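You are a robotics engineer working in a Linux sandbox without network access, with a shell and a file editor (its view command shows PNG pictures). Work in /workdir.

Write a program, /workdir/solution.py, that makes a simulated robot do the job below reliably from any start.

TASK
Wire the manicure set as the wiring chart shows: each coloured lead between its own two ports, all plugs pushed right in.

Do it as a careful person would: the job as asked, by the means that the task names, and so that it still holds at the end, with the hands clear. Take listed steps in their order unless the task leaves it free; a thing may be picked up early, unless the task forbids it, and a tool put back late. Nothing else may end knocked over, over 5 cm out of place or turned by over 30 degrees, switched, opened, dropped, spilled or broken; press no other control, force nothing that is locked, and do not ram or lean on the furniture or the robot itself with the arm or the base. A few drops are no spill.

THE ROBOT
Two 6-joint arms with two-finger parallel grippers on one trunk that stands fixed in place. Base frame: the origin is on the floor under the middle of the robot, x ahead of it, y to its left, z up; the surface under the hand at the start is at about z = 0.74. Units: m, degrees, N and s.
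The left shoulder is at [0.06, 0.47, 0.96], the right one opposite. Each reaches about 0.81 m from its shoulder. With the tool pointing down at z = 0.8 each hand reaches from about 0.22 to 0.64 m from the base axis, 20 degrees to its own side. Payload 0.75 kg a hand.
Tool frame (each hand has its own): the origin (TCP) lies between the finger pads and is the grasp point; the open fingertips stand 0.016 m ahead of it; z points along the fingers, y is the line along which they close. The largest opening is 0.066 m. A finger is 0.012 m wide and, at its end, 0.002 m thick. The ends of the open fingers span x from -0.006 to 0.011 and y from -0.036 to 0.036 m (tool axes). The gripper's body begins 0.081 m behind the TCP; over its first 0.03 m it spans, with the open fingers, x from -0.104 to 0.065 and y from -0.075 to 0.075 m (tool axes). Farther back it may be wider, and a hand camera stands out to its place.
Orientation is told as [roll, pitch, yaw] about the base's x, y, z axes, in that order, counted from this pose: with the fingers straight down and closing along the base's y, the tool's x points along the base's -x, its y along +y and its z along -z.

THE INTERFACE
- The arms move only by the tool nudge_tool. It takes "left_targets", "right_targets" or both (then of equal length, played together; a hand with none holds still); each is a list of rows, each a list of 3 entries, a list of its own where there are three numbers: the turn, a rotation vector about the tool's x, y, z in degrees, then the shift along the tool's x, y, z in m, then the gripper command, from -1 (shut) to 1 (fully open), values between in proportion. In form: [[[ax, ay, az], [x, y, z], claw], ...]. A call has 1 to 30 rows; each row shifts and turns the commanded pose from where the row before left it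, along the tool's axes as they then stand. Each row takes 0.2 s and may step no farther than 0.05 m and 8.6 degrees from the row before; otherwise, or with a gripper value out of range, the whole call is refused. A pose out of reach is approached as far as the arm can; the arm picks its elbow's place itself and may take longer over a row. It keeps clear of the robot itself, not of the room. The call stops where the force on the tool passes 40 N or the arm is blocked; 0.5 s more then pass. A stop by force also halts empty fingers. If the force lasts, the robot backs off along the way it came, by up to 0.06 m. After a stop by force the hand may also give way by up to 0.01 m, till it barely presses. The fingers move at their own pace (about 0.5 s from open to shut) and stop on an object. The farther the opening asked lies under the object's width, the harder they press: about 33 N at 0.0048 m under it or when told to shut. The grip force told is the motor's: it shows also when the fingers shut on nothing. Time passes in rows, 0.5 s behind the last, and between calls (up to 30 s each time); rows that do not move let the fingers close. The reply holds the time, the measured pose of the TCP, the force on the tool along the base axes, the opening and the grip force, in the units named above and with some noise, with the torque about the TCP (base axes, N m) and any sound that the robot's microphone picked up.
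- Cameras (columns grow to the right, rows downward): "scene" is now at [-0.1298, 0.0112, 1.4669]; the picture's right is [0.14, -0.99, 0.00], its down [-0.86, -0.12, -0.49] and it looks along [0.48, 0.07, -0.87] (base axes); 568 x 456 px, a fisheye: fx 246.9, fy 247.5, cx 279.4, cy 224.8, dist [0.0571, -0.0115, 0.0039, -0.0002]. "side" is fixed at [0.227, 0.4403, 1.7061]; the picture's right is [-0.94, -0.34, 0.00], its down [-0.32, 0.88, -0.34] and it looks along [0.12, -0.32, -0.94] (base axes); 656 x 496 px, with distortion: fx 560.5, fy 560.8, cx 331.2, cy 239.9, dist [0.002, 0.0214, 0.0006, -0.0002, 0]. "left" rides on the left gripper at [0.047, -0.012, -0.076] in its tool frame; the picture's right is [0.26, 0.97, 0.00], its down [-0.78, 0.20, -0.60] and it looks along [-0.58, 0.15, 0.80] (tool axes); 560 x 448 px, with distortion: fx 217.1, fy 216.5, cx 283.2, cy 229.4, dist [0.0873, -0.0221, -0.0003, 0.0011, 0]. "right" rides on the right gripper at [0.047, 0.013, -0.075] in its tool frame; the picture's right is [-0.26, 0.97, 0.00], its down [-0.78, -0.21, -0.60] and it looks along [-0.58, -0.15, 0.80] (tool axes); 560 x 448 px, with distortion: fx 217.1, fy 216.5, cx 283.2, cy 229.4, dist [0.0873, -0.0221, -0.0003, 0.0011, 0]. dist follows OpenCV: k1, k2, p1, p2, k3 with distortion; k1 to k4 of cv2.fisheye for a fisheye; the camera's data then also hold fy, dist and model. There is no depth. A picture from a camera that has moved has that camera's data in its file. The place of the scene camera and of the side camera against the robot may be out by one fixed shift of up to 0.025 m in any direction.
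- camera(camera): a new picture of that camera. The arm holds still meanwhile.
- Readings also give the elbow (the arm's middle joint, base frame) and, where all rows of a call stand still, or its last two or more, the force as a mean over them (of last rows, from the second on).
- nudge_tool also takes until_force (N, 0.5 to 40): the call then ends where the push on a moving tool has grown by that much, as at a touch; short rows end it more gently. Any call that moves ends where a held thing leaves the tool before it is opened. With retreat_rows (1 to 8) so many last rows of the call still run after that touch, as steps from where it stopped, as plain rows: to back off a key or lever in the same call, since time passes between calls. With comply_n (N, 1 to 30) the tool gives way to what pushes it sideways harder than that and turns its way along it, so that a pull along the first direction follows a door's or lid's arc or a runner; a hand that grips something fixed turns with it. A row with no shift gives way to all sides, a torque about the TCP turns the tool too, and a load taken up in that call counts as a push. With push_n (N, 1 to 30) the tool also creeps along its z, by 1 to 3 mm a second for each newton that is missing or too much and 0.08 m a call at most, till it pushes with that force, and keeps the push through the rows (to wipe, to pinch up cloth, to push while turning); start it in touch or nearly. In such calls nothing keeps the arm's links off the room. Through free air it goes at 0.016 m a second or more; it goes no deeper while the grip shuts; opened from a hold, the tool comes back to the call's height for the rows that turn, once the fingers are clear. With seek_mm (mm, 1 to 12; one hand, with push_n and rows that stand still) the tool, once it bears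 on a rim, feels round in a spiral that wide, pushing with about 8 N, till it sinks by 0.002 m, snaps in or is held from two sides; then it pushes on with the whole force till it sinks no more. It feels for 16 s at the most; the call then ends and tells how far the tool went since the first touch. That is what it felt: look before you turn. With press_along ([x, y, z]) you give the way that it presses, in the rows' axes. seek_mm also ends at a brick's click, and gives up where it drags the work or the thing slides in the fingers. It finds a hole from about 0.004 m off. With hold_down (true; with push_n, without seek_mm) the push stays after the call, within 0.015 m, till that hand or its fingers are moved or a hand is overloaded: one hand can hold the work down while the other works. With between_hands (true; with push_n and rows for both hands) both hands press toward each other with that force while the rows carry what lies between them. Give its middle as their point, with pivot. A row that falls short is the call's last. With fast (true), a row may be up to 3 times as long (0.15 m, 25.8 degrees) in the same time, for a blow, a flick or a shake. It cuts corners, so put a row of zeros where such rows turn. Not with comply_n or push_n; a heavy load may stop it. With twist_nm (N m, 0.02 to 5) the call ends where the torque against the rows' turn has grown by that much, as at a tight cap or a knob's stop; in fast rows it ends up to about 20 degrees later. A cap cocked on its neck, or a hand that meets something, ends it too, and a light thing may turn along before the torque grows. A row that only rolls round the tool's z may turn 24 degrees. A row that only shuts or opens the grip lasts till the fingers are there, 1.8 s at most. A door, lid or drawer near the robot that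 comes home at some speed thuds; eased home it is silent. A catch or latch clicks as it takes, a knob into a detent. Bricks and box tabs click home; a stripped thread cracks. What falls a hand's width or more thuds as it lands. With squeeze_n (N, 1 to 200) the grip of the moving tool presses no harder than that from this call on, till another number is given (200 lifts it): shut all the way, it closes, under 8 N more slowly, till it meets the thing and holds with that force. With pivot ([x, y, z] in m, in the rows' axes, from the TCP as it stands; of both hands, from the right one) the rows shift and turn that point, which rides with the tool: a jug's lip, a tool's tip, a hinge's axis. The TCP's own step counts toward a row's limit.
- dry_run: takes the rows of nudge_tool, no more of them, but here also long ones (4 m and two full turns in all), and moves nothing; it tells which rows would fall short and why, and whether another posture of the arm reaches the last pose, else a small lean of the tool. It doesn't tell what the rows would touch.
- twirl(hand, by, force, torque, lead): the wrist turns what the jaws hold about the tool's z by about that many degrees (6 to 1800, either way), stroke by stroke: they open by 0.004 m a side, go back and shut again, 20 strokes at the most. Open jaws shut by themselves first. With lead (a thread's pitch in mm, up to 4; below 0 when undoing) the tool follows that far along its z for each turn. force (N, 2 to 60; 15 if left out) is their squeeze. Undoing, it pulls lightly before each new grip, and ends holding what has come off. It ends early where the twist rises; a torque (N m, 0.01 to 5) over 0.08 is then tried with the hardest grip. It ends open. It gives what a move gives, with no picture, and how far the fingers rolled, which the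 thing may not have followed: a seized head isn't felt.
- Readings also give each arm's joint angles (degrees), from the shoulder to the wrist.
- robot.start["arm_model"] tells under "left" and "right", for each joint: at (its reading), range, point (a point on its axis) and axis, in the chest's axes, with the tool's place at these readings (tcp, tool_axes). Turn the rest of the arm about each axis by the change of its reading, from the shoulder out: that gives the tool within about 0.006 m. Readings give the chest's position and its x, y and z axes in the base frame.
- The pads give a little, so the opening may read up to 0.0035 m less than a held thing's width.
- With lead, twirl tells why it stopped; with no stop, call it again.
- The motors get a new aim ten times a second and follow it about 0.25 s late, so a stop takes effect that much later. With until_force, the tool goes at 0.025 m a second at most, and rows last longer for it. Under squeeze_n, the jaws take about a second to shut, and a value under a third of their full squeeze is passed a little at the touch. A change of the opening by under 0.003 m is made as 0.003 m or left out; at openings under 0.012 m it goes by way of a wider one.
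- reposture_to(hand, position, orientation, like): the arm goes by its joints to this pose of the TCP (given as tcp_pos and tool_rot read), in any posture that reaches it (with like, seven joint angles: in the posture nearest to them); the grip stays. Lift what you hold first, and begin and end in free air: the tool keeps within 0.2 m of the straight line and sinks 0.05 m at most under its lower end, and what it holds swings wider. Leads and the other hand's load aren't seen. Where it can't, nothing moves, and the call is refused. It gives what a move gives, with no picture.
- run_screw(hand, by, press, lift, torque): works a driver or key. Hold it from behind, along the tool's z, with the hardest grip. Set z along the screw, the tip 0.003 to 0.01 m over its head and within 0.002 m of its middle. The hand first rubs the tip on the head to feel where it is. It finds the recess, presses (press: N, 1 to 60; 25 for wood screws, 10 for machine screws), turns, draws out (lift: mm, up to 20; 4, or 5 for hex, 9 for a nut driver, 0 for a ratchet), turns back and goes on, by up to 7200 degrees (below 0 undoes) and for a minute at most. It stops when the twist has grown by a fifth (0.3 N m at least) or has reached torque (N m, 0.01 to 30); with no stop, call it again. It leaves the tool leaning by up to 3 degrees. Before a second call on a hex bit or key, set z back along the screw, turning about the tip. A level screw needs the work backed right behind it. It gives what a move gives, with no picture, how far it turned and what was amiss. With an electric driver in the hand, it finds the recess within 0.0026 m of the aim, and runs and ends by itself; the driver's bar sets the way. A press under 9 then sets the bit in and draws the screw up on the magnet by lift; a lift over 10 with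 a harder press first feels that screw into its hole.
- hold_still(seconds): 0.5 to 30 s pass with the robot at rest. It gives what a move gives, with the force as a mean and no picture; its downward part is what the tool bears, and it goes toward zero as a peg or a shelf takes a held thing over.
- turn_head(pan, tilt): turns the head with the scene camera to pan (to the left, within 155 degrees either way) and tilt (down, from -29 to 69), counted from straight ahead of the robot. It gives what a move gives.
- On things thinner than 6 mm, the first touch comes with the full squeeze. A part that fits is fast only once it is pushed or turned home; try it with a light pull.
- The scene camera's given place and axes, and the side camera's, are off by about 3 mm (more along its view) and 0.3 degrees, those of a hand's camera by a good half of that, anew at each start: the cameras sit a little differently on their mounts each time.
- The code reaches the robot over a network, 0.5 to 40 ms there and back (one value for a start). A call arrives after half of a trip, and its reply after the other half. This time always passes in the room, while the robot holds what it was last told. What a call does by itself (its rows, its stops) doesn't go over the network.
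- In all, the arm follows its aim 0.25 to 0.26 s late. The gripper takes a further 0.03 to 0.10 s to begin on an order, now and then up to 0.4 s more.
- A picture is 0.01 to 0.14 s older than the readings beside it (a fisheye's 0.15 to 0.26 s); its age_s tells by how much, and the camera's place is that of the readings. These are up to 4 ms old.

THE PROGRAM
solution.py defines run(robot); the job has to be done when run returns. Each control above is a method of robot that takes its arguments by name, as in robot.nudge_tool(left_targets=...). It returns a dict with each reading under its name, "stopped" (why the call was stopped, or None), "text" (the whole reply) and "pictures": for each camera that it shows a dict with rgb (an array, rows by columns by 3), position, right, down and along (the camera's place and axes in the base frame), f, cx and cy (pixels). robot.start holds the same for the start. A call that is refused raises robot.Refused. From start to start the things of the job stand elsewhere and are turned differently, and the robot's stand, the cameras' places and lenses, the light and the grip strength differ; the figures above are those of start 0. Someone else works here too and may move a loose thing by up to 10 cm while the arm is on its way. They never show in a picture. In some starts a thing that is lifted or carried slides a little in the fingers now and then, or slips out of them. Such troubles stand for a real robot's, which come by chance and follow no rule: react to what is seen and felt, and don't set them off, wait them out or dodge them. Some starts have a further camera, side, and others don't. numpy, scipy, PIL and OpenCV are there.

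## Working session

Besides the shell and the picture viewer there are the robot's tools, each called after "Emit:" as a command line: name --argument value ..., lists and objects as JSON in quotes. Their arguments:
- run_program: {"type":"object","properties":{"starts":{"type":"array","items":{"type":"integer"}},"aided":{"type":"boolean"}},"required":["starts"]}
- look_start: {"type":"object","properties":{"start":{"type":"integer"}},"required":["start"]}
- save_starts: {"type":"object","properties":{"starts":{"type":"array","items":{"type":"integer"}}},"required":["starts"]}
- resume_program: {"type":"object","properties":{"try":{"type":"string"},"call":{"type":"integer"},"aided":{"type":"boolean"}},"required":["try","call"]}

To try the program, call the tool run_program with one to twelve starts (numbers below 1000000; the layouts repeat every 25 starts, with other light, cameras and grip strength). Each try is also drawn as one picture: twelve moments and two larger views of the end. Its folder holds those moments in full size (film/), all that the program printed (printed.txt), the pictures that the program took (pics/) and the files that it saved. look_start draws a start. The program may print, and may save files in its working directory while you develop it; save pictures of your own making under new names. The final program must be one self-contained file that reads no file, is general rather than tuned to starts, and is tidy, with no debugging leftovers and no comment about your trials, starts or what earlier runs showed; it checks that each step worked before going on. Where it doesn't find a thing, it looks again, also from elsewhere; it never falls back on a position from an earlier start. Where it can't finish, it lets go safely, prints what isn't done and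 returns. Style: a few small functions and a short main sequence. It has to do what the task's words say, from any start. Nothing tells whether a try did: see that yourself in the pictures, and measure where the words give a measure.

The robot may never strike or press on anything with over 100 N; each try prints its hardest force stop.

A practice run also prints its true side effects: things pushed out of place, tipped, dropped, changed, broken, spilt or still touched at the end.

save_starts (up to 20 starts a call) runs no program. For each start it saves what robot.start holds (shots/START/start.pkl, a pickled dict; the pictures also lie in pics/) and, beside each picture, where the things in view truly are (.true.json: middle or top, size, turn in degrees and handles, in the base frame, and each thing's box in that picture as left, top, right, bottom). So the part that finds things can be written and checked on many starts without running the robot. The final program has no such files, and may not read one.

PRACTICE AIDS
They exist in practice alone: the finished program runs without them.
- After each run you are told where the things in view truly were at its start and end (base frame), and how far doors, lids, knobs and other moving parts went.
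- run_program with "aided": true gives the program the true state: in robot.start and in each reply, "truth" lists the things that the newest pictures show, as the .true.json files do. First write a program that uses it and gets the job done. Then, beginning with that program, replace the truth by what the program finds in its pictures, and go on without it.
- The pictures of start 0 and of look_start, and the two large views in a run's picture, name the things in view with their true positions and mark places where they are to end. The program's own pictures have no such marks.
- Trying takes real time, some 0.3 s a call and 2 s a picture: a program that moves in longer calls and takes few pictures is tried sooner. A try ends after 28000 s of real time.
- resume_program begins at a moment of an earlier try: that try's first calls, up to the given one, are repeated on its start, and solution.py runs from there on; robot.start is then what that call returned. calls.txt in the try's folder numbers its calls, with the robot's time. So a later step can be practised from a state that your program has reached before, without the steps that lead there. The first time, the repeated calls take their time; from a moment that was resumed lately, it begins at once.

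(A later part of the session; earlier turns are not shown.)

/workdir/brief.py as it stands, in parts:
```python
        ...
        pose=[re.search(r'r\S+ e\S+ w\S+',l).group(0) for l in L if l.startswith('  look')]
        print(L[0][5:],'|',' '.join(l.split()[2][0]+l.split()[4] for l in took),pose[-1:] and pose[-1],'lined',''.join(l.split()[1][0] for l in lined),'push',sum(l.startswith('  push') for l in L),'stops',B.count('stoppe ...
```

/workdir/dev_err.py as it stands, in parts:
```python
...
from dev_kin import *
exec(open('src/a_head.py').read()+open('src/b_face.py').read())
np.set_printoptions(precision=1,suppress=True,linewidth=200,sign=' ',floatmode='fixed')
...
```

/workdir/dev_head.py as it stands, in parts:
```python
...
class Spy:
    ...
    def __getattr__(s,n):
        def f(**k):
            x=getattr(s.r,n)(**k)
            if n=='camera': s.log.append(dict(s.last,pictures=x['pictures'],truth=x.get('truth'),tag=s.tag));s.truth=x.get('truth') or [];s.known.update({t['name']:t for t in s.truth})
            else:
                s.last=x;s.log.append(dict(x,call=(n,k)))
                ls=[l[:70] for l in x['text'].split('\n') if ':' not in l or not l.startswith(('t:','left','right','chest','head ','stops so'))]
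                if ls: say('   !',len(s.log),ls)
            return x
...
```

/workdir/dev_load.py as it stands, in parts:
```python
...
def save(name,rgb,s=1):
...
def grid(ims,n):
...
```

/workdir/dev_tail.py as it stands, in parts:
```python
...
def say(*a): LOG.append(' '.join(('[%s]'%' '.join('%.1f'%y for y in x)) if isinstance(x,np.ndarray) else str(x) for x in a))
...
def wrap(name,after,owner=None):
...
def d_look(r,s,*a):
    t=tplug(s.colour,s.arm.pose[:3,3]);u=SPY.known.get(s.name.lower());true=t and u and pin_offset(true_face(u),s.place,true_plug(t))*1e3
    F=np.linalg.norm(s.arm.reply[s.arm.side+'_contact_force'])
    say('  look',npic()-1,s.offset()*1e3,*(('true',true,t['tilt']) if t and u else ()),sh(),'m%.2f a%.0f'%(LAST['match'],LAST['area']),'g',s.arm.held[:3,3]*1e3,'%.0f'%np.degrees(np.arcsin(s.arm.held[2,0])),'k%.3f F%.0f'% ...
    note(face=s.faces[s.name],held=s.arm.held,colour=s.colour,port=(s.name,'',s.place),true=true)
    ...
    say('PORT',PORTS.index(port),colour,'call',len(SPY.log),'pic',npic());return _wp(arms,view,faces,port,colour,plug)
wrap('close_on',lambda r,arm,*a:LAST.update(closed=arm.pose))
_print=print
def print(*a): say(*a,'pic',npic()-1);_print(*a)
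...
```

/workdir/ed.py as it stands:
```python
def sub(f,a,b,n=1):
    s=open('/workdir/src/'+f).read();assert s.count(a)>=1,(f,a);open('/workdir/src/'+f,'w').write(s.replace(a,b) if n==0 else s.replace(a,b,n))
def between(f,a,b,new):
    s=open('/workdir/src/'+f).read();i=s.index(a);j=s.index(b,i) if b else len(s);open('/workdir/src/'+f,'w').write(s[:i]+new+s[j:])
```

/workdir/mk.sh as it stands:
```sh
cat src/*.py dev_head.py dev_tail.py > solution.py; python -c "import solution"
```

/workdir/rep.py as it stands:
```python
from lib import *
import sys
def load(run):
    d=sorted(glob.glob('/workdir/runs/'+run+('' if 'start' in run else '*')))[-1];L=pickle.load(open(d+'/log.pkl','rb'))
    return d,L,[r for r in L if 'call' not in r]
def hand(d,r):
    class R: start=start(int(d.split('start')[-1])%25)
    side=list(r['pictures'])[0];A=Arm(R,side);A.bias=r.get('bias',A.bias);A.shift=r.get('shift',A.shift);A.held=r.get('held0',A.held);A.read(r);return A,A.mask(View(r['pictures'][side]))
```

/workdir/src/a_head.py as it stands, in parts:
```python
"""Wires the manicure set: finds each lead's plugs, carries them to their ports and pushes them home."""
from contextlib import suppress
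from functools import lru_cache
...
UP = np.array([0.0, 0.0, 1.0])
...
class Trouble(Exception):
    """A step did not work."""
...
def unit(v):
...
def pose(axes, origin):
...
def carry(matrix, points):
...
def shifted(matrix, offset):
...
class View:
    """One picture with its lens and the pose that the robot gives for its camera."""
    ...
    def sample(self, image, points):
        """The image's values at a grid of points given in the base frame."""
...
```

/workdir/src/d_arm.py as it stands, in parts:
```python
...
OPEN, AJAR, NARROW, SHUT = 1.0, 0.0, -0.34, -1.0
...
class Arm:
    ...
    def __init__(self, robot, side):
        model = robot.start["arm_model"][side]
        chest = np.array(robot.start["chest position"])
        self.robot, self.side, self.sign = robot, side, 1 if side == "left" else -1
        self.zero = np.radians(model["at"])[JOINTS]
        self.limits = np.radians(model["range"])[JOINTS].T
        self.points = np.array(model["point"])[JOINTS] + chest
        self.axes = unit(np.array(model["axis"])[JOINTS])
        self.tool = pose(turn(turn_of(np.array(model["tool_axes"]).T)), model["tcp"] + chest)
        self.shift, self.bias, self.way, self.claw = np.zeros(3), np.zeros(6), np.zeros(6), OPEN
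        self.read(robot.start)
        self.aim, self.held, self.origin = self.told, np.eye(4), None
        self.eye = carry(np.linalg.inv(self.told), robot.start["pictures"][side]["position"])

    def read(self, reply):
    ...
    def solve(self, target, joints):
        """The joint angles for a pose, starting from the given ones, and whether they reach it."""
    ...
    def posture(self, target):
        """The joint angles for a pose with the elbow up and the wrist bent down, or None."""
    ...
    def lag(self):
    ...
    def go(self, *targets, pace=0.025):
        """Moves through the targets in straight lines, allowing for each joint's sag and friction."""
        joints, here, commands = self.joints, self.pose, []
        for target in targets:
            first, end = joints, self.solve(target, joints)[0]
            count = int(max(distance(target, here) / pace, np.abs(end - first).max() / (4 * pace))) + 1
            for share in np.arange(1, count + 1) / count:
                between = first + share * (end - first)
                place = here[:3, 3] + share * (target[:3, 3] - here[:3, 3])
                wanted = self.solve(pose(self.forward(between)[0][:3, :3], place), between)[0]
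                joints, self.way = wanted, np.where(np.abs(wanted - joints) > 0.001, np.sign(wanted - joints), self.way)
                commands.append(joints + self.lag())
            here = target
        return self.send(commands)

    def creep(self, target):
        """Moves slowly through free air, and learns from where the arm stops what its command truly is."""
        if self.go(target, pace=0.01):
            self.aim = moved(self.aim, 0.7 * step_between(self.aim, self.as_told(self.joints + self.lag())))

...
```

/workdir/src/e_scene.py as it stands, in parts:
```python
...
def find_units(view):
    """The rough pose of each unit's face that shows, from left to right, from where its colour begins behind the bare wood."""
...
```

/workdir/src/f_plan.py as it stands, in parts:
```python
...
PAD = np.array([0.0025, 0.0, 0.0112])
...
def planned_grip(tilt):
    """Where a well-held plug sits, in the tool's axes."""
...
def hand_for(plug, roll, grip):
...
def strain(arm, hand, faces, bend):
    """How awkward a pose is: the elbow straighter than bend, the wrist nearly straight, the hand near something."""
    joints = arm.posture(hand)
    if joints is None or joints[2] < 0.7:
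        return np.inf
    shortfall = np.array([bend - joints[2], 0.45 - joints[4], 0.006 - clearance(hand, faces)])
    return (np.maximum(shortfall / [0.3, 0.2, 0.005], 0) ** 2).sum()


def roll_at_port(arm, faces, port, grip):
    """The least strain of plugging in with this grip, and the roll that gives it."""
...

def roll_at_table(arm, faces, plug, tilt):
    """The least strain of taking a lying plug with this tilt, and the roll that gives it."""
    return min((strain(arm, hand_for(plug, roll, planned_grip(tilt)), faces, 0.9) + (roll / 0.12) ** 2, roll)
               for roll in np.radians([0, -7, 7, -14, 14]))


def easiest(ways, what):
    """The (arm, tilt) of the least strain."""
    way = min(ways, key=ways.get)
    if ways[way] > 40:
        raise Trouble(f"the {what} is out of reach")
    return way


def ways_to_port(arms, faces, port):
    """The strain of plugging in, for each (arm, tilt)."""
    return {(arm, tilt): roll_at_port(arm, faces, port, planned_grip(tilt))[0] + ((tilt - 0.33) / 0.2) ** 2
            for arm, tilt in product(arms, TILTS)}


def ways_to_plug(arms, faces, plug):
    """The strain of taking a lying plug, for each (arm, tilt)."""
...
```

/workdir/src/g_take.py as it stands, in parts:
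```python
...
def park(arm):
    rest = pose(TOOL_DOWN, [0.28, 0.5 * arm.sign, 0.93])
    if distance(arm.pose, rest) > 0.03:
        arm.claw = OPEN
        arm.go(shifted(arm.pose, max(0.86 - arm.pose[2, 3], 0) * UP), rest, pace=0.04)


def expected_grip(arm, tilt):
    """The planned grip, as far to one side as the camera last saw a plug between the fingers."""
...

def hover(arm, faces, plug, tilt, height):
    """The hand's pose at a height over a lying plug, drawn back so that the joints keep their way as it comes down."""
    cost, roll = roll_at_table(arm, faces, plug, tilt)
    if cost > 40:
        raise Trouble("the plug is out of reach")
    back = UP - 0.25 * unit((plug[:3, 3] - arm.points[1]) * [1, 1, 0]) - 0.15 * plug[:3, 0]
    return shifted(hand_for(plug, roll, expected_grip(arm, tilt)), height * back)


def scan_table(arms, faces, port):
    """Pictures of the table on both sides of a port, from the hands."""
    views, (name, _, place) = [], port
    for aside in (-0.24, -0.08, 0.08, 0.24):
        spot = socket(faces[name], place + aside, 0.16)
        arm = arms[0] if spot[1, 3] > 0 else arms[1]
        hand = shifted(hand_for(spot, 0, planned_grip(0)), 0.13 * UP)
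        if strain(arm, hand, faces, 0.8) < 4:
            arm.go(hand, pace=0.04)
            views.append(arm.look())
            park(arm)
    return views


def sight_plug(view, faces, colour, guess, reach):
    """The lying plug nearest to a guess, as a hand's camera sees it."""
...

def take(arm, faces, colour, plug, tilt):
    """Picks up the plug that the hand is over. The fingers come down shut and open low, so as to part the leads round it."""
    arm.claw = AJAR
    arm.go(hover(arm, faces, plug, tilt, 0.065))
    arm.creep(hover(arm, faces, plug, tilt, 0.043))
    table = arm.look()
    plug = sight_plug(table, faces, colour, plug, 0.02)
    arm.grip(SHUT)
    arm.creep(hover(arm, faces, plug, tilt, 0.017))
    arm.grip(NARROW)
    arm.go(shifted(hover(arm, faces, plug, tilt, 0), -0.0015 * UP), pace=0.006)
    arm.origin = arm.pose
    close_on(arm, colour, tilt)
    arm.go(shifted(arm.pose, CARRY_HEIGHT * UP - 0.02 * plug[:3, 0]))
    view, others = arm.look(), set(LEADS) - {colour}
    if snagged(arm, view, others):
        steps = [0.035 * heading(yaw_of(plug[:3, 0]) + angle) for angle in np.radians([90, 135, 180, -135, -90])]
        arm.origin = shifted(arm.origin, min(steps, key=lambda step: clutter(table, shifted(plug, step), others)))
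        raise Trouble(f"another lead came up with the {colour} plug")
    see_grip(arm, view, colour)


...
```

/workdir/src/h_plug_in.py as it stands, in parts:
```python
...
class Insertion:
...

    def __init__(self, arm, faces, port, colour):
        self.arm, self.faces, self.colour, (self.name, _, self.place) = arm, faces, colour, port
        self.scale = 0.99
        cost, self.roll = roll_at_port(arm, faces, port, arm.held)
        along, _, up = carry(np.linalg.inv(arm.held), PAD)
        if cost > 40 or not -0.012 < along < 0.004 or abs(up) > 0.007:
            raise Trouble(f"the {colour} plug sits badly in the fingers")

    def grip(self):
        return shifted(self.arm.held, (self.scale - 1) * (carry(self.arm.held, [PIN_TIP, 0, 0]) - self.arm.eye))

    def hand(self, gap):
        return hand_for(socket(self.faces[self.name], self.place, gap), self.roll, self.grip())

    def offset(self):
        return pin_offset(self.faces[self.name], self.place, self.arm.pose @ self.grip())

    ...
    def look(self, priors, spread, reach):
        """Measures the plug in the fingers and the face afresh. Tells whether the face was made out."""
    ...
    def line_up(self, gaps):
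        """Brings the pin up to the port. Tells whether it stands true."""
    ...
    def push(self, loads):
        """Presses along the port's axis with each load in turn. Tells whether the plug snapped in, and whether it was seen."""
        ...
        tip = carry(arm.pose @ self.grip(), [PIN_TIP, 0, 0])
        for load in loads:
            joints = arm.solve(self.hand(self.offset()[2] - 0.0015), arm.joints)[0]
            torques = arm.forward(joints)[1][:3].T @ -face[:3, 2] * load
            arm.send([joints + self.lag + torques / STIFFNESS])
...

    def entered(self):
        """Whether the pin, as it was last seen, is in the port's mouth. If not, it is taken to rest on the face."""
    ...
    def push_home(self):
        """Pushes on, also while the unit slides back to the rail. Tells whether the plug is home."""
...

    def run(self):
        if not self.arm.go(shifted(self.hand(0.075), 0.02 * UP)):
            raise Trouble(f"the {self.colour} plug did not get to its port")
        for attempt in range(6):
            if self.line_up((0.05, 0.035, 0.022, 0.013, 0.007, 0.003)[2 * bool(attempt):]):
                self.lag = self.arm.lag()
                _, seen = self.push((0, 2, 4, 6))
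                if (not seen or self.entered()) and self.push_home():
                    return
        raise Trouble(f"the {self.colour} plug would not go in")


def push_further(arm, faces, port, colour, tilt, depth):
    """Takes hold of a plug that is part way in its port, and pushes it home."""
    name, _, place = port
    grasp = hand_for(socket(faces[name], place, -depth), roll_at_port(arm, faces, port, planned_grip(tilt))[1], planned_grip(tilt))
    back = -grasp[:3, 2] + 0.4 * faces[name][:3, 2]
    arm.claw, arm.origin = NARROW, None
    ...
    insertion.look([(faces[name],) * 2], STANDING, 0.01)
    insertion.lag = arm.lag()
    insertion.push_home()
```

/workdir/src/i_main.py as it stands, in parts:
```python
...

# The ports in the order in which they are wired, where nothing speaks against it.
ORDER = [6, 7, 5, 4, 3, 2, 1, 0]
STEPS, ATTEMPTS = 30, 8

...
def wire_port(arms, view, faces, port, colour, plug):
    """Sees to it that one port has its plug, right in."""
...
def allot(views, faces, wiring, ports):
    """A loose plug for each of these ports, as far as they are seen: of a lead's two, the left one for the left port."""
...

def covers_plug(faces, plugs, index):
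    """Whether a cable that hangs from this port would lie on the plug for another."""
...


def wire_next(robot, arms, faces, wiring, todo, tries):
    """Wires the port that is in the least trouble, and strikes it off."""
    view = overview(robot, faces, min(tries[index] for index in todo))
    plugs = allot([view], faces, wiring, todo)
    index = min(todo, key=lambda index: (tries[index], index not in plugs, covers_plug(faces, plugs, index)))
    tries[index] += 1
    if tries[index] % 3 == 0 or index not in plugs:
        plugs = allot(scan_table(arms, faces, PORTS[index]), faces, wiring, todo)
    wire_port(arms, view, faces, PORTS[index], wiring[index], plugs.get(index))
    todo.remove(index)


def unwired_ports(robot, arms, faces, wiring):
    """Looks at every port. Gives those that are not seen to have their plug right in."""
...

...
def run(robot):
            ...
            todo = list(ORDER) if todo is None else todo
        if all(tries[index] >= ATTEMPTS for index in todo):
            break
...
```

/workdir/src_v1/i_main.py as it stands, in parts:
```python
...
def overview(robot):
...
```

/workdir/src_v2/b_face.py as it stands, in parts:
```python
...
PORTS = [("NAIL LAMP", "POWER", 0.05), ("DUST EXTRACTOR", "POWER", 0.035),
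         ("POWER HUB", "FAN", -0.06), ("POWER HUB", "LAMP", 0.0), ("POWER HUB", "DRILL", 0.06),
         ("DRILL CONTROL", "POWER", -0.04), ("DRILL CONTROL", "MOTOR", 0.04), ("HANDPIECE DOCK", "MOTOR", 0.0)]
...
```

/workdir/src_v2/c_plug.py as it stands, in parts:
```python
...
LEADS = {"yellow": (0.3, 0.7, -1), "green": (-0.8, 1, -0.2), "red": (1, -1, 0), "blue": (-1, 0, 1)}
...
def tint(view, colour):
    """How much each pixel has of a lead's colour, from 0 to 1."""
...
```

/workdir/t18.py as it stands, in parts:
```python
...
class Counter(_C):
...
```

```bash
cd /workdir && python - <<'E'
from ed import *
# wrist branch
sub('d_arm.py','''            first, end = joints, self.solve(target, joints)[0]
''','''            first, end = joints, self.posture(target) if joints[4] > 0 else None
            end = self.solve(target, joints)[0] if end is None else end
''')
sub('d_arm.py','''    def creep(self''','''    def right_wrist(self):
        """Turns the forearm back over if the wrist has come to be bent the other way."""
        joints = self.posture(self.pose)
        if self.joints[4] < 0 and joints is not None:
            self.read(self.robot.reposture_to(hand=self.side, like=np.insert(np.degrees(joints), 2, 0).tolist(),
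                                              position=self.reply[self.side + "_tcp_pos"], orientation=self.reply[self.side + "_tool_rot"]))
            self.aim, self.way = self.told, np.zeros(6)

    def creep(self''')
sub('d_arm.py','''self.aim, self.held, self.origin = self.told, np.eye(4), None''','''self.aim, self.held, self.origin, self.misses = self.told, np.eye(4), None, Counter()''')
sub('a_head.py','from contextlib','from collections import Counter\nfrom contextlib')
sub('g_take.py','''rest, pace=0.04)
''','''rest, pace=0.04)
    arm.right_wrist()
''')
sub('f_plan.py','[0.3, 0.2, 0.005]','[0.3, 0.12, 0.005]')
between('f_plan.py','def roll_at_table','def easiest','''def drawn_back(arm, plug):
    """The way up from a lying plug, slanted so that the joints keep their direction as the hand comes down."""
    return UP - 0.25 * unit((plug[:3, 3] - arm.points[1]) * [1, 1, 0]) - 0.15 * plug[:3, 0]


def roll_at_table(arm, faces, plug, tilt):
    """The least strain of taking a lying plug with this tilt, and the roll that gives it."""
    hands = {roll: hand_for(plug, roll, planned_grip(tilt)) for roll in np.radians([0, -7, 7, -14, 14, -21, 21])}
    return min((max(strain(arm, shifted(hand, height * drawn_back(arm, plug)), faces, 0.9) for height in (0, 0.06))
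                + (roll / 0.12) ** 2, roll) for roll, hand in hands.items())


''')
sub('f_plan.py','''((tilt - 0.33) / 0.2) ** 2
''','''((tilt - 0.33) / 0.2) ** 2 + 4 * arm.misses[port]
''')
between('g_take.py','def hover(','def scan_table','''def hover(arm, faces, plug, tilt, height):
    """The hand's pose at a height over a lying plug."""
    cost, roll = roll_at_table(arm, faces, plug, tilt)
    if cost > 40:
        raise Trouble("the plug is out of reach")
    return shifted(hand_for(plug, roll, expected_grip(arm, tilt)), height * drawn_back(arm, plug))


''')
between('g_take.py','def take(','    arm.origin = arm.pose','''def crowded(view, plug, colour):
    """Whether a lead lies on a plug or where the fingers would close round it."""
    x, y = np.mgrid[-0.026:0.016:0.001, -0.026:0.0261:0.001]
    shares = [view.sample(tint(view, lead) * view.free, carry(plug, np.dstack([x, y, 0 * x]))) * (lead != colour or np.abs(y) > 0.012)
              for lead in LEADS]
    return (np.max(shares, axis=0) > 0.6).mean() > 0.01


def reach_round(arm, grasp, slant, parting):
    """Brings the fingers down round a plug. To part the leads near it, they come down shut and open just above it."""
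    if parting:
        arm.grip(SHUT)
        for height in (0.032, 0.018):
            arm.creep(shifted(grasp, height * UP))
        arm.grip(NARROW)
    else:
        arm.creep(shifted(grasp, 0.016 * slant))
    arm.creep(grasp)
    if arm.pose[2, 3] > grasp[2, 3] + 0.0035:
        arm.grip(AJAR)
        arm.go(grasp)


def take(arm, faces, colour, plug, tilt):
    """Picks up the plug that the hand is over."""
    arm.claw, start = AJAR, hover(arm, faces, plug, tilt, 0)
    arm.go(shifted(start, 0.065 * drawn_back(arm, plug)))
    arm.creep(shifted(start, 0.043 * drawn_back(arm, plug)))
    table = arm.look()
    plug = sight_plug(table, faces, colour, plug, 0.02)
    reach_round(arm, shifted(hover(arm, faces, plug, tilt, 0), -0.002 * UP), drawn_back(arm, plug), crowded(table, plug, colour))
''')
# insertion
between('h_plug_in.py','    def __init__','    def grip(self','''    def __init__(self, arm, faces, port, colour):
        self.arm, self.faces, self.port, self.colour, (self.name, _, self.place) = arm, faces, port, colour, port
        self.scale, self.bearable = 0.99, 40

    def choose_roll(self):
        cost, self.roll = roll_at_port(self.arm, self.faces, self.port, self.arm.held)
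        along, _, up = carry(np.linalg.inv(self.arm.held), PAD)
        if cost > self.bearable or not -0.012 < along < 0.004 or abs(up) > 0.007:
            raise Trouble(f"the {self.colour} plug sits badly in the fingers")
        self.bearable = min(self.bearable, cost + 5)

    def take_stance(self):
        """Notes how the hand is turned and how its joints trail, to keep both through the pushes."""
        self.axes, self.lag = self.hand(0)[:3, :3], self.arm.lag()

''')
sub('h_plug_in.py','''            joints = arm.solve(self.hand(self.offset()[2] - 0.0015), arm.joints)[0]
''','''            pads = carry(self.hand(self.offset()[2] - 0.0015), PAD)
            joints = arm.solve(pose(self.axes, pads - self.axes @ PAD), arm.joints)[0]
''')
between('h_plug_in.py','    def run(self','def push_further','''    def run(self):
        self.choose_roll()
        if not self.arm.go(shifted(self.hand(0.075), 0.02 * UP)):
            raise Trouble(f"the {self.colour} plug did not get to its port")
        self.arm.misses[self.port] += 1
        for attempt in range(5):
            if self.line_up((0.05, 0.035, 0.022, 0.013, 0.007, 0.003)[2 * bool(attempt):]):
                self.take_stance()
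                _, seen = self.push((0, 2, 4, 6))
                if (not seen or self.entered()) and self.push_home():
                    self.arm.misses[self.port] -= 1
                    return
            self.choose_roll()
        raise Trouble(f"the {self.colour} plug would not go in")


''')
sub('h_plug_in.py','''    insertion.lag = arm.lag()
''','''    insertion.choose_roll()
    insertion.take_stance()
''')
sub('i_main.py','''# The ports in the order in which they are wired, where nothing speaks against it.
ORDER = [6, 7, 5, 4, 3, 2, 1, 0]
STEPS, ATTEMPTS = 30, 8''','''# The ports in the order in which they are wired: each lead's leading end first, and upper leads before lower ones.
ORDER = [3, 2, 1, 0, 4, 5, 7, 6]
STEPS, ATTEMPTS, ROUNDS = 32, 3, 3''')
between('i_main.py','def covers_plug','def unwired_ports','''def wire_next(robot, arms, faces, wiring, todo, tries):
    """Wires the next port that has attempts left in this round, and strikes it off."""
    index = min(todo, key=lambda index: tries[index] // ATTEMPTS)
    view = overview(robot, faces, tries[index])
    tries[index] += 1
    plugs = allot([view], faces, wiring, todo)
    if tries[index] % ATTEMPTS == 0:
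        plugs.update(allot(scan_table(arms, faces, PORTS[index]), faces, wiring, todo))
    wire_port(arms, view, faces, PORTS[index], wiring[index], plugs.get(index))
    todo.remove(index)


''')
sub('i_main.py','tries[index] >= ATTEMPTS for','tries[index] >= ROUNDS * ATTEMPTS for')
s=open('dev_tail.py').read()
s=s.replace("wrap('close_on'","wrap('crowded',lambda r,*a:r and say(' crowded'))\nwrap('close_on'").replace("if ':' not in l or not","if 'out of reach' in l or ':' not in l or not").replace("np.degrees(s.roll)","np.degrees(getattr(s,'roll',0))")
open('dev_tail.py','w').write(s)
s=open('dev_head.py').read().replace("if ':' not in l or not","if 'out of reach' in l or ':' not in l or not");open('dev_head.py','w').write(s)
s=open('brief.py').read().replace("'snap' if","'crowded' if 'crowded' in B else '','snap' if").replace("l.split()[2][0]+l.split()[4] for","l.split()[2][0]+l.split()[4]+'(%s)'%l.split(']')[0].split()[-1] for");open('brief.py','w').write(s)
E
sh mk.sh; cat > t25.py <<'E'
from rep import *
import time
d,L,P=load('020_start3');A,_=hand(d,P[118]);faces=find_units(View(P[115]['pictures']['scene']));faces['NAIL LAMP']=P[116]['face'];plug=P[118]['plug']
t=time.time();w=ways_to_plug([A],faces,plug);print(time.time()-t)
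for (a,tilt),c in w.items():
    r=roll_at_table(A,faces,plug,tilt)[1];j=A.posture(hand_for(plug,r,planned_grip(tilt)));print(np.degrees([tilt,r]),c,j is not None and np.degrees(j), roll_at_port(A,faces,PORTS[0],planned_grip(tilt)))
for run in ('020_start0','020_start2','020_start3','020_start12','019_start0'):
    d,L,P=load(run);print(run,[k for k,r in enumerate(P) if 'plug' in r and 'plug' not in P[min(k+1,len(P)-1)] and crowded(hand(d,r)[1],r['plug'],r['colour'])])
E
python t25.py
```

```text
0.10820531845092773
[-12.  21.] 97.96094170360209 [  8.73  40.56  94.73 -17.74  64.7   28.51] (np.float64(110.62994948240667), np.float64(0.17453292519943295))
[ 0. 21.] 62.16503766486997 [ 10.66  34.61 105.92 -25.98  50.15  36.42] (np.float64(18.015926401715298), np.float64(0.17453292519943295))
[12.  0.] 25.222626767356637 [  1.05  26.16 120.61  -4.23  22.36  12.05] (np.float64(0.8438196957671227), np.float64(0.17453292519943295))
[18.  0.] 9.174847851599475 [  1.59  24.8  125.43 -11.52  13.18  19.67] (np.float64(1.0891846141323653), np.float64(0.17453292519943295))
[24.  7.] 4.779152367176684 [  6.47  24.86 128.85 -66.56  12.69  76.02] (np.float64(3.1520430203190206), np.float64(-0.3490658503988659))
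[30.  7.] 4.347769382362655 [   7.17   24.98  132.96 -110.86   13.85  120.78] (np.float64(0.40474996349127934), np.float64(-0.3490658503988659))
020_start0 [115, 169]
020_start2 [42, 119, 128]
020_start3 []
020_start12 [13, 16, 30]
019_start0 [111]
```

Emit:
run_program --starts '[0,1,2,3,8,12]' --aided true

```text
start 0: the program ran to its end; ended at 465 s after 501 calls; force stops 6, the hardest at 40 N; side effects: none; picture: runs/021_start0/film.png
truly, at the start (base frame, m): yellow lead middle [0.272, 0.302, 0.742]; yellow plug middle [0.393, 0.478, 0.747], turned -87.0 degrees; yellow plug middle [0.41, 0.139, 0.747], turned -87.0 degrees; blue lead middle [0.311, 0.393, 0.743]; blue plug middle [0.425, 0.401, 0.747], turned -124.0 degrees; blue plug middle [0.348, 0.285, 0.747], turned -124.0 degrees; green lead middle [0.311, 0.019, 0.743]; green plug middle [0.417, 0.061, 0.747], turned -97.0 degrees; green plug middle [0.402, -0.048, 0.747], turned -97.0 degrees; red lead middle [0.284, -0.07, 0.744]; red plug middle [0.371, 0.008, 0.747], turned -75.0 degrees; red plug middle [0.389, -0.104, 0.747], turned -75.0 degrees; drill control middle [0.534, -0.078, 0.79], turned -89.0 degrees; power hub middle [0.545, 0.121, 0.783], turned -90.0 degrees; dust extractor middle [0.554, 0.336, 0.784], turned -89.0 degrees; handpiece dock middle [0.53, -0.226, 0.848], turned -86.0 degrees
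truly, at the end (base frame, m): yellow lead middle [0.341, 0.304, 0.753]; yellow plug middle [0.467, 0.485, 0.78], turned -90.0 degrees; yellow plug middle [0.466, 0.12, 0.78], turned -90.0 degrees; blue lead middle [0.376, 0.238, 0.762]; blue plug middle [0.466, 0.3, 0.78], turned -89.0 degrees; blue plug middle [0.465, 0.18, 0.78], turned -89.0 degrees; green lead middle [0.369, -0.172, 0.761]; green plug middle [0.466, -0.124, 0.78], turned -91.0 degrees; green plug middle [0.466, -0.22, 0.781], turned -88.0 degrees; red lead middle [0.398, -0.044, 0.772]; red plug middle [0.466, 0.06, 0.78], turned -87.0 degrees; red plug middle [0.464, -0.045, 0.78], turned -88.0 degrees; nail lamp middle [0.556, 0.535, 0.816], turned -90.0 degrees; dust extractor middle [0.555, 0.336, 0.784], turned -89.0 degrees; handpiece dock middle [0.556, -0.219, 0.848], turned -90.0 degrees
All plugs are in.
cpu 96 tries 8

start 1: the program ran to its end; ended at 536 s after 478 calls; force stops 5, the hardest at 42 N; side effects: none; picture: runs/021_start1/film.png
truly, at the start (base frame, m): yellow lead middle [0.269, 0.27, 0.741]; yellow plug middle [0.392, 0.443, 0.747], turned -88.0 degrees; yellow plug middle [0.405, 0.104, 0.747], turned -88.0 degrees; blue lead middle [0.329, 0.296, 0.743]; blue plug middle [0.443, 0.306, 0.747], turned -123.0 degrees; blue plug middle [0.368, 0.188, 0.747], turned -123.0 degrees; green lead middle [0.328, -0.067, 0.743]; green plug middle [0.41, 0.006, 0.747], turned -80.0 degrees; green plug middle [0.44, -0.097, 0.747], turned -79.0 degrees; red lead middle [0.331, -0.071, 0.744]; red plug middle [0.452, -0.039, 0.747], turned -100.0 degrees; red plug middle [0.399, -0.154, 0.747], turned -105.0 degrees; power hub middle [0.573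, 0.067, 0.783], turned -87.0 degrees; drill control middle [0.6, -0.136, 0.79], turned -91.0 degrees; handpiece dock middle [0.571, -0.285, 0.848], turned -96.0 degrees; dust extractor middle [0.605, 0.275, 0.784], turned -90.0 degrees
truly, at the end (base frame, m): yellow lead middle [0.381, 0.237, 0.753]; yellow plug middle [0.514, 0.421, 0.78], turned -86.0 degrees; yellow plug middle [0.498, 0.059, 0.78], turned -85.0 degrees; blue lead middle [0.416, 0.179, 0.76]; blue plug middle [0.516, 0.239, 0.779], turned -90.0 degrees; blue plug middle [0.492, 0.119, 0.78], turned -84.0 degrees; green lead middle [0.418, -0.224, 0.758]; green plug middle [0.516, -0.177, 0.779], turned -93.0 degrees; green plug middle [0.514, -0.282, 0.779], turned -96.0 degrees; red lead middle [0.44, -0.102, 0.77]; red plug middle [0.503, -0.002, 0.78], turned -81.0 degrees; red plug middle [0.516, -0.098, 0.78], turned -87.0 degrees; nail lamp middle [0.599, 0.477, 0.816], turned -86.0 degrees; handpiece dock middle [0.603, -0.29, 0.848], turned -95.0 degrees; dust extractor middle [0.606, 0.275, 0.784], turned -90.0 degrees
Trouble: there is no blue plug under the hand
Trouble: there is no blue plug under the hand
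Trouble: there is no loose green plug in sight
Trouble: there is no loose green plug in sight
All plugs are in.
cpu 126 tries 12

start 2: the program ran to its end; ended at 468 s after 441 calls; force stops 12, the hardest at 47 N; side effects: none; picture: runs/021_start2/film.png
truly, at the start (base frame, m): yellow lead middle [0.301, 0.222, 0.742]; yellow plug middle [0.39, 0.416, 0.747], turned -78.0 degrees; yellow plug middle [0.464, 0.084, 0.747], turned -78.0 degrees; blue lead middle [0.373, 0.244, 0.743]; blue plug middle [0.461, 0.318, 0.747], turned -88.0 degrees; blue plug middle [0.466, 0.178, 0.747], turned -88.0 degrees; green lead middle [0.294, 0.085, 0.744]; green plug middle [0.396, 0.134, 0.747], turned -93.0 degrees; green plug middle [0.39, 0.025, 0.747], turned -93.0 degrees; red lead middle [0.345, -0.146, 0.743]; red plug middle [0.42, -0.061, 0.747], turned -70.0 degrees; red plug middle [0.457, -0.165, 0.747], turned -70.0 degrees; drill control middle [0.605, -0.135, 0.79], turned -90.0 degrees; power hub middle [0.605, 0.065, 0.783], turned -90.0 degrees; handpiece dock middle [0.601, -0.283, 0.848], turned -94.0 degrees
truly, at the end (base frame, m): yellow lead middle [0.41, 0.207, 0.753]; yellow plug middle [0.515, 0.433, 0.78], turned -86.0 degrees; yellow plug middle [0.515, 0.064, 0.78], turned -87.0 degrees; blue lead middle [0.424, 0.172, 0.762]; blue plug middle [0.512, 0.23, 0.78], turned -85.0 degrees; blue plug middle [0.517, 0.125, 0.78], turned -90.0 degrees; green lead middle [0.418, -0.218, 0.759]; green plug middle [0.517, -0.175, 0.78], turned -90.0 degrees; green plug middle [0.514, -0.276, 0.78], turned -96.0 degrees; red lead middle [0.419, -0.043, 0.76]; red plug middle [0.516, 0.005, 0.78], turned -89.0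 degrees; red plug middle [0.517, -0.095, 0.78], turned -89.0 degrees; nail lamp middle [0.606, 0.485, 0.816], turned -90.0 degrees; dust extractor middle [0.597, 0.274, 0.784], turned -83.0 degrees; handpiece dock middle [0.603, -0.283, 0.848], turned -94.0 degrees
Trouble: the green plug is not in the fingers
All plugs are in.
cpu 96 tries 9

start 3: the program ran to its end; ended at 547 s after 520 calls; force stops 13, the hardest at 40 N; side effects: none; picture: runs/021_start3/film.png
truly, at the start (base frame, m): yellow lead middle [0.281, 0.339, 0.742]; yellow plug middle [0.452, 0.467, 0.747], turned -106.0 degrees; yellow plug middle [0.359, 0.14, 0.747], turned -106.0 degrees; blue lead middle [0.343, 0.363, 0.743]; blue plug middle [0.454, 0.391, 0.747], turned -113.0 degrees; blue plug middle [0.399, 0.263, 0.747], turned -113.0 degrees; green lead middle [0.345, 0.077, 0.743]; green plug middle [0.457, 0.091, 0.747], turned -112.0 degrees; green plug middle [0.417, -0.011, 0.747], turned -112.0 degrees; red lead middle [0.311, -0.068, 0.743]; red plug middle [0.424, -0.071, 0.747], turned -120.0 degrees; red plug middle [0.369, -0.165, 0.747], turned -120.0 degrees; drill control middle [0.595, -0.085, 0.79], turned -96.0 degrees; power hub middle [0.597, 0.11, 0.783], turned -88.0 degrees; handpiece dock middle [0.576, -0.231, 0.848], turned -92.0 degrees; dust extractor middle [0.59, 0.316, 0.784], turned -87.0 degrees
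truly, at the end (base frame, m): yellow lead middle [0.391, 0.284, 0.753]; yellow plug middle [0.508, 0.094, 0.78], turned -84.0 degrees; blue lead middle [0.418, 0.207, 0.762]; blue plug middle [0.501, 0.153, 0.78], turned -84.0 degrees; green lead middle [0.417, -0.194, 0.761]; green plug middle [0.513, -0.146, 0.78], turned -84.0 degrees; green plug middle [0.516, -0.233, 0.78], turned -91.0 degrees; red lead middle [0.413, -0.042, 0.764]; red plug middle [0.514, 0.035, 0.78], turned -85.0 degrees; red plug middle [0.5, -0.068, 0.78], turned -79.0 degrees; nail lamp middle [0.598, 0.538, 0.816], turned -85.0 degrees; dust extractor middle [0.598, 0.316, 0.784], turned -84.0 degrees
Trouble: the green plug did not get to its port
All plugs are in.
cpu 118 tries 10

start 8: the program ran to its end; ended at 516 s after 510 calls; force stops 13, the hardest at 40 N; side effects: none; picture: runs/021_start8/film.png
truly, at the start (base frame, m): yellow lead middle [0.298, 0.239, 0.725]; yellow plug middle [0.4, 0.424, 0.747], turned -81.0 degrees; yellow plug middle [0.446, 0.093, 0.747], turned -82.0 degrees; blue lead middle [0.332, 0.224, 0.743]; blue plug middle [0.406, 0.311, 0.747], turned -78.0 degrees; blue plug middle [0.435, 0.174, 0.747], turned -78.0 degrees; green lead middle [0.393, -0.076, 0.744]; green plug middle [0.463, 0.014, 0.747], turned -69.0 degrees; green plug middle [0.507, -0.09, 0.747], turned -68.0 degrees; red lead middle [0.377, -0.066, 0.744]; red plug middle [0.478, -0.043, 0.747], turned -112.0 degrees; red plug middle [0.464, -0.15, 0.747], turned -111.0 degrees; drill control middle [0.638, -0.139, 0.79], turned -95.0 degrees; power hub middle [0.637, 0.069, 0.783], turned -91.0 degrees; dust extractor middle [0.642, 0.284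, 0.784], turned -93.0 degrees; handpiece dock middle [0.649, -0.283, 0.848], turned -92.0 degrees
truly, at the end (base frame, m): yellow lead middle [0.431, 0.249, 0.755]; yellow plug middle [0.563, 0.437, 0.78], turned -86.0 degrees; yellow plug middle [0.55, 0.071, 0.78], turned -91.0 degrees; blue lead middle [0.468, 0.187, 0.759]; blue plug middle [0.565, 0.242, 0.779], turned -88.0 degrees; blue plug middle [0.55, 0.131, 0.78], turned -91.0 degrees; green lead middle [0.469, -0.231, 0.76]; green plug middle [0.567, -0.184, 0.78], turned -90.0 degrees; green plug middle [0.565, -0.28, 0.78], turned -92.0 degrees; red lead middle [0.495, -0.103, 0.774]; red plug middle [0.548, 0.009, 0.78], turned -87.0 degrees; red plug middle [0.566, -0.105, 0.78], turned -87.0 degrees; nail lamp middle [0.647, 0.495, 0.816], turned -84.0 degrees
Trouble: the blue plug is not in the fingers
All plugs are in.
cpu 107 tries 9

start 12: the program ran to its end; ended at 701 s after 610 calls; force stops 11, the hardest at 40 N; side effects: none; picture: runs/021_start12/film.png
truly, at the start (base frame, m): yellow lead middle [0.374, 0.391, 0.742]; yellow plug middle [0.489, 0.567, 0.747], turned -86.0 degrees; yellow plug middle [0.511, 0.227, 0.747], turned -87.0 degrees; blue lead middle [0.351, 0.336, 0.746]; blue plug middle [0.417, 0.431, 0.747], turned -70.0 degrees; blue plug middle [0.456, 0.304, 0.747], turned -69.0 degrees; green lead middle [0.351, 0.035, 0.744]; green plug middle [0.423, 0.124, 0.747], turned -68.0 degrees; green plug middle [0.463, 0.021, 0.747], turned -68.0 degrees; red lead middle [0.404, 0.043, 0.743]; red plug middle [0.512, 0.076, 0.747], turned -102.0 degrees; red plug middle [0.489, -0.031, 0.747], turned -102.0 degrees; drill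 control middle [0.651, -0.043, 0.79], turned -90.0 degrees; power hub middle [0.655, 0.165, 0.783], turned -90.0 degrees; nail lamp middle [0.636, 0.575, 0.816], turned -87.0 degrees; handpiece dock middle [0.641, -0.201, 0.848], turned -98.0 degrees
truly, at the end (base frame, m): yellow lead middle [0.438, 0.343, 0.754]; yellow plug middle [0.563, 0.518, 0.781], turned -86.0 degrees; yellow plug middle [0.566, 0.164, 0.78], turned -90.0 degrees; blue lead middle [0.477, 0.282, 0.76]; blue plug middle [0.566, 0.224, 0.78], turned -89.0 degrees; green lead middle [0.469, -0.135, 0.76]; green plug middle [0.567, -0.083, 0.78], turned -91.0 degrees; green plug middle [0.564, -0.199, 0.78], turned -97.0 degrees; red lead middle [0.469, 0.043, 0.761]; red plug middle [0.566, 0.105, 0.78], turned -92.0 degrees; red plug middle [0.566, -0.004, 0.78], turned -87.0 degrees; nail lamp middle [0.647, 0.576, 0.816], turned -84.0 degrees; dust extractor middle [0.656, 0.375, 0.784], turned -90.0 degrees
Trouble: the blue plug is not in the fingers
Trouble: the blue plug is not in the fingers
Trouble: the blue plug is not in the fingers
Trouble: the green plug is not in the fingers
Trouble: the blue plug is not in the fingers
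All plugs are in.
cpu 164 tries 15
```

```bash
cd /workdir && python brief.py 021 | grep -v "^cal" | cut -c1-200
```

```text
== 021_start0
3 yellow call 28 pic 12 | l18(0.5) r-0 e83 w46 lined T push 2 stops 0  snap  None 9.8
2 blue call 72 pic 26 | l12(0.4) r-0 e91 w42 lined T push 2 stops 1  snap  None 9.3
1 blue call 117 pic 40 | l18(0.1) r10 e107 w37 lined T push 2 stops 1  snap  None 10.4
0 yellow call 162 pic 54 | l12(0.4) r10 e115 w31 lined T push 2 stops 1  snap  None 9.5
4 red call 206 pic 68 | l18(-1.2) r-10 e75 w41 lined T push 3 stops 1  snap  None 9.8
5 red call 253 pic 83 | r18(1.1) r10 e72 w43 lined TT push 7 stops 2  snap  None 10.5
7 green call 328 pic 106 | r18(-0.6) r-10 e103 w37 lined TFT push 10 stops 0 crowded snap  None 10.4
6 green call 427 pic 136 | r18(1.8) r0 e87 w42 lined FT push 2 stops 0 crowded snap  None 10.1 9.7 10.3 9.5 9.9 9.6 8.1 10.0 10.1
== 021_start1
3 yellow call 28 pic 12 | l18(-0.2) r-20 e82 w28 lined T push 2 stops 0  snap  None 10.0
2 blue call 72 pic 26 | l12(0.0) r-10 e83 w39 lined T push 2 stops 0  snap  None 9.8
1 blue call 116 pic 40 |  [] lined  push 0 stops 0    None Trouble: there is no blue plug under the hand pic 43
1 blue call 128 pic 45 |  [] lined  push 0 stops 0    None Trouble: there is no blue plug under the hand pic 48
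1 blue call 152 pic 54 | l18(0.3) r-0 e95 w34 lined T push 2 stops 0  snap  None 9.2
0 yellow call 196 pic 68 | l18(-2.2) r10 e107 w34 lined T push 2 stops 2  snap  None 10.1
4 red call 242 pic 82 | r18(-2.9) r20 e58 w42 lined T push 3 stops 2  snap  None 9.4
5 red call 293 pic 97 | r18(-3.2) r10 e71 w43 lined T push 2 stops 1  snap  None 10.0
7 green call 340 pic 111 |  [] lined  push 0 stops 0    None Trouble: there is no loose green plug in sight pic 111
7 green call 345 pic 113 |  [] lined  push 0 stops 0    None Trouble: there is no loose green plug in sight pic 113
7 green call 361 pic 119 | r18(-3.5) r0 e99 w34 lined T push 3 stops 0 crowded snap  None 8.9
6 green call 414 pic 134 | r18(-3.0) r0 e83 w41 lined T push 2 stops 0  snap  None 9.7 9.9 9.8 9.5 9.7 9.1 9.1 9.6 8.5
== 021_start12
3 yellow call 24 pic 10 | l18(1.2) r-20 e78 w33 lined T push 2 stops 1  snap  None 9.9
2 blue call 68 pic 24 |  [] lined  push 0 stops 0    None Trouble: the blue plug is not in the fingers pic 27
2 blue call 88 pic 29 |  [] lined  push 0 stops 0    None Trouble: the blue plug is not in the fingers pic 32
2 blue call 117 pic 37 |  [] lined  push 0 stops 0    None Trouble: the blue plug is not in the fingers pic 40
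1 blue call 137 pic 42 | l18(1.1) r-0 e93 w33 lined T push 2 stops 0  snap  None 9.5
0 yellow call 180 pic 56 | l18(0.7) r10 e97 w33 lined T push 3 stops 2  snap  None 10.3
4 red call 227 pic 71 | l18(1.7) r-30 e73 w31 lined T push 2 stops 1  snap  None 9.1
5 red call 271 pic 85 | r18(-1.4) r30 e48 w38 lined T push 4 stops 5  snap  None 10.1
7 green call 325 pic 101 | r18(-1.2) r10 e82 w34 lined T push 3 stops 0 crowded snap  None 9.6
6 green call 377 pic 116 |  [] lined  push 0 stops 0 crowded   None Trouble: the green plug is not in the fingers pic 119
6 green call 402 pic 121 | r18(-0.8) r20 e66 w34 lined T push 2 stops 1 crowded snap  None 10.5
2 blue call 451 pic 135 |  [] lined  push 0 stops 0    None Trouble: the blue plug is not in the fingers pic 138
2 blue call 471 pic 140 | l18(0.7) r-10 e83 w35 lined T push 2 stops 1  snap  None 9.0 10.2 10.2 9.0 9.5 7.9 9.7 10.4 9.5
4 red call 533 pic 163 |  [] lined  push 0 stops 0    8.1 10.3 9.5 9.1 9.5 7.7 9.8 10.9 9.6
4 red call 567 pic 177 |  r-10 e67 w38 lined  push 2 stops 0    7.9 9.5 10.5 9.5 9.0 9.3 9.7 9.6 10.3 9.6
== 021_start2
3 yellow call 28 pic 12 | l18(1.4) r-20 e71 w35 lined T push 3 stops 2  snap  None 10.1
2 blue call 75 pic 27 | l24(1.5) r-10 e81 w33 lined T push 2 stops 1  snap  None 9.4
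1 blue call 119 pic 41 | l18(1.6) r-0 e91 w37 lined T push 2 stops 0  snap  None 10.0
0 yellow call 163 pic 55 | l18(0.4) r10 e105 w33 lined T push 2 stops 1  snap  None 10.0
4 red call 206 pic 69 | r24(-5.0) r20 e58 w37 lined T push 2 stops 4  snap  None 9.4
5 red call 253 pic 83 | r18(-3.8) r10 e75 w39 lined T push 2 stops 2  snap  None 9.7
7 green call 299 pic 97 | r18(-4.1) r0 e99 w34 lined T push 2 stops 1 crowded snap  None 9.8
6 green call 348 pic 111 |  [] lined  push 0 stops 0 crowded   None Trouble: the green plug is not in the fingers pic 114
6 green call 373 pic 116 | r18(-0.6) r0 e87 w37 lined T push 2 stops 1 crowded snap  None 10.7 8.3 10.4 9.4 8.2 9.8 9.6 9.9 9.3
== 021_start3
3 yellow call 28 pic 12 | l18(0.5) r-10 e75 w41 lined T push 2 stops 1 crowded snap  None 9.7
2 blue call 77 pic 26 | l12(-1.5) r-10 e86 w39 lined T push 2 stops 2  snap  None 9.6
1 blue call 123 pic 40 | l18(-1.5) r-0 e99 w34 lined T push 3 stops 2  snap  None 10.2
0 yellow call 173 pic 55 | l30(-3.8) r-20 e117 w24 lined T push 3 stops 1  snap  None 9.6
4 red call 223 pic 70 | l24(-1.0) r-20 e75 w28 lined T push 2 stops 0  snap  None 10.0
5 red call 269 pic 84 | r24(0.2) r20 e68 w36 lined T push 3 stops 1  snap  None 10.2
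7 green call 316 pic 99 | r18(0.9) [] lined  push 0 stops 1   POP None Trouble: the green plug did not get to its port pic 102
7 green call 337 pic 104 | r18(1.5) r0 e88 w42 lined T push 4 stops 3 crowded snap  None 9.9
6 green call 392 pic 120 | r18(1.4) r0 e80 w42 lined T push 2 stops 1  snap  None 10.0 9.7 9.7 9.7 9.6 None 8.3 10.1 9.9
4 red call 456 pic 143 | l18(-1.8) r-20 e66 w37 lined T push 2 stops 1  snap  None 10.1 9.5 9.7 9.7 9.6 10.1 8.2 10.5 9.9
== 021_start8
3 yellow call 28 pic 12 | l24(2.9) r-20 e70 w32 lined T push 2 stops 1  snap  None 9.9
2 blue call 71 pic 26 | l18(4.6) r-20 e78 w32 lined T push 2 stops 0  snap  None 9.2
1 blue call 115 pic 40 | l18(2.7) r-0 e85 w41 lined T push 3 stops 5    None Trouble: the blue plug is not in the fingers pic 53
1 blue call 168 pic 55 | l18(1.5) r-0 e83 w40 lined FT push 2 stops 1  snap  None 9.3
0 yellow call 221 pic 73 | l18(2.2) r10 e95 w38 lined T push 2 stops 0  snap  None 10.1
4 red call 265 pic 87 | r18(-2.7) r30 e53 w37 lined T push 2 stops 2  snap  None 8.3
5 red call 311 pic 101 | r18(-1.8) r20 e74 w29 lined FT push 3 stops 0  snap  None 9.5
7 green call 370 pic 120 | r18(-0.9) r0 e84 w44 lined T push 2 stops 0 crowded snap  None 9.7
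6 green call 418 pic 134 | r18(-1.2) r10 e77 w39 lined TT push 6 stops 4  snap  None 10.4 10.3 9.4 9.7 9.7 8.4 9.3 10.2 9.7
```

```bash
cd /workdir && cat > mv.py <<'E'
from rep import *
ims=[]
for run,ks in eval(sys.argv[1]):
    d,L,P=load(run)
    for k in ks:
        c,p=list(P[k]['pictures'].items())[0];im=np.ascontiguousarray(p['rgb'][::-1,::-1] if c!='scene' else p['rgb'])
        im=im[100:448,80:480].copy() if c!='scene' else im[60:408,100:500].copy()
        cv2.putText(im,run[9:]+':%d'%k,(5,25),0,.7,(255,255,0),2);ims.append(im)
save('g1',grid(ims,4))
E
python mv.py "[('021_start1',[41,42,43,110]),('021_start12',[26,27,118,119]),('021_start3',[101,102]),('021_start2',[114]),('021_start8',[53])]"; grep -A4 "^PORT 1" runs/021_start1/dev.txt | head -5; grep -A8 "^PORT 7" runs/021_start3/dev.txt | head -9 | cut -c1-150
```

```text
PORT 1 blue call 116 pic 40
 inspect 40 l DUST  m0.93 a28 depth None s0.00
 sight 41 [472.7 123.2 746.7] yaw -3 pitch 0 moved [-49.3 -12.8 -0.3] s0.56
 sight 42 [536.0 142.5 747.6] yaw -2 pitch 1 moved [63.2 19.3 0.9] s0.32
Trouble: there is no blue plug under the hand pic 43
PORT 7 green call 316 pic 99
 inspect 99 r HANDP m0.93 a22 depth None s0.00
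 sight 100 [432.2 -8.6 746.2] yaw -23 pitch -1 moved [0.2 3.4 -0.8] s0.80
 sight 101 [432.2 -9.1 746.6] yaw -23 pitch -0 moved [-0.0 -0.5 0.4] s0.78
 took 102 right tilt 18 0.0126 [0.6 -0.2 0.9] [-1.9 -0.1] s0.47 off [-0.1 0.1 -0.6]
   ! 329 ['stopped in row 10 (right hand): the force on the tool passed its limit']
Trouble: the green plug did not get to its port pic 102
   ! 330 ['heard: pop']
 laid right [427.4 -6.8 757.5]
```

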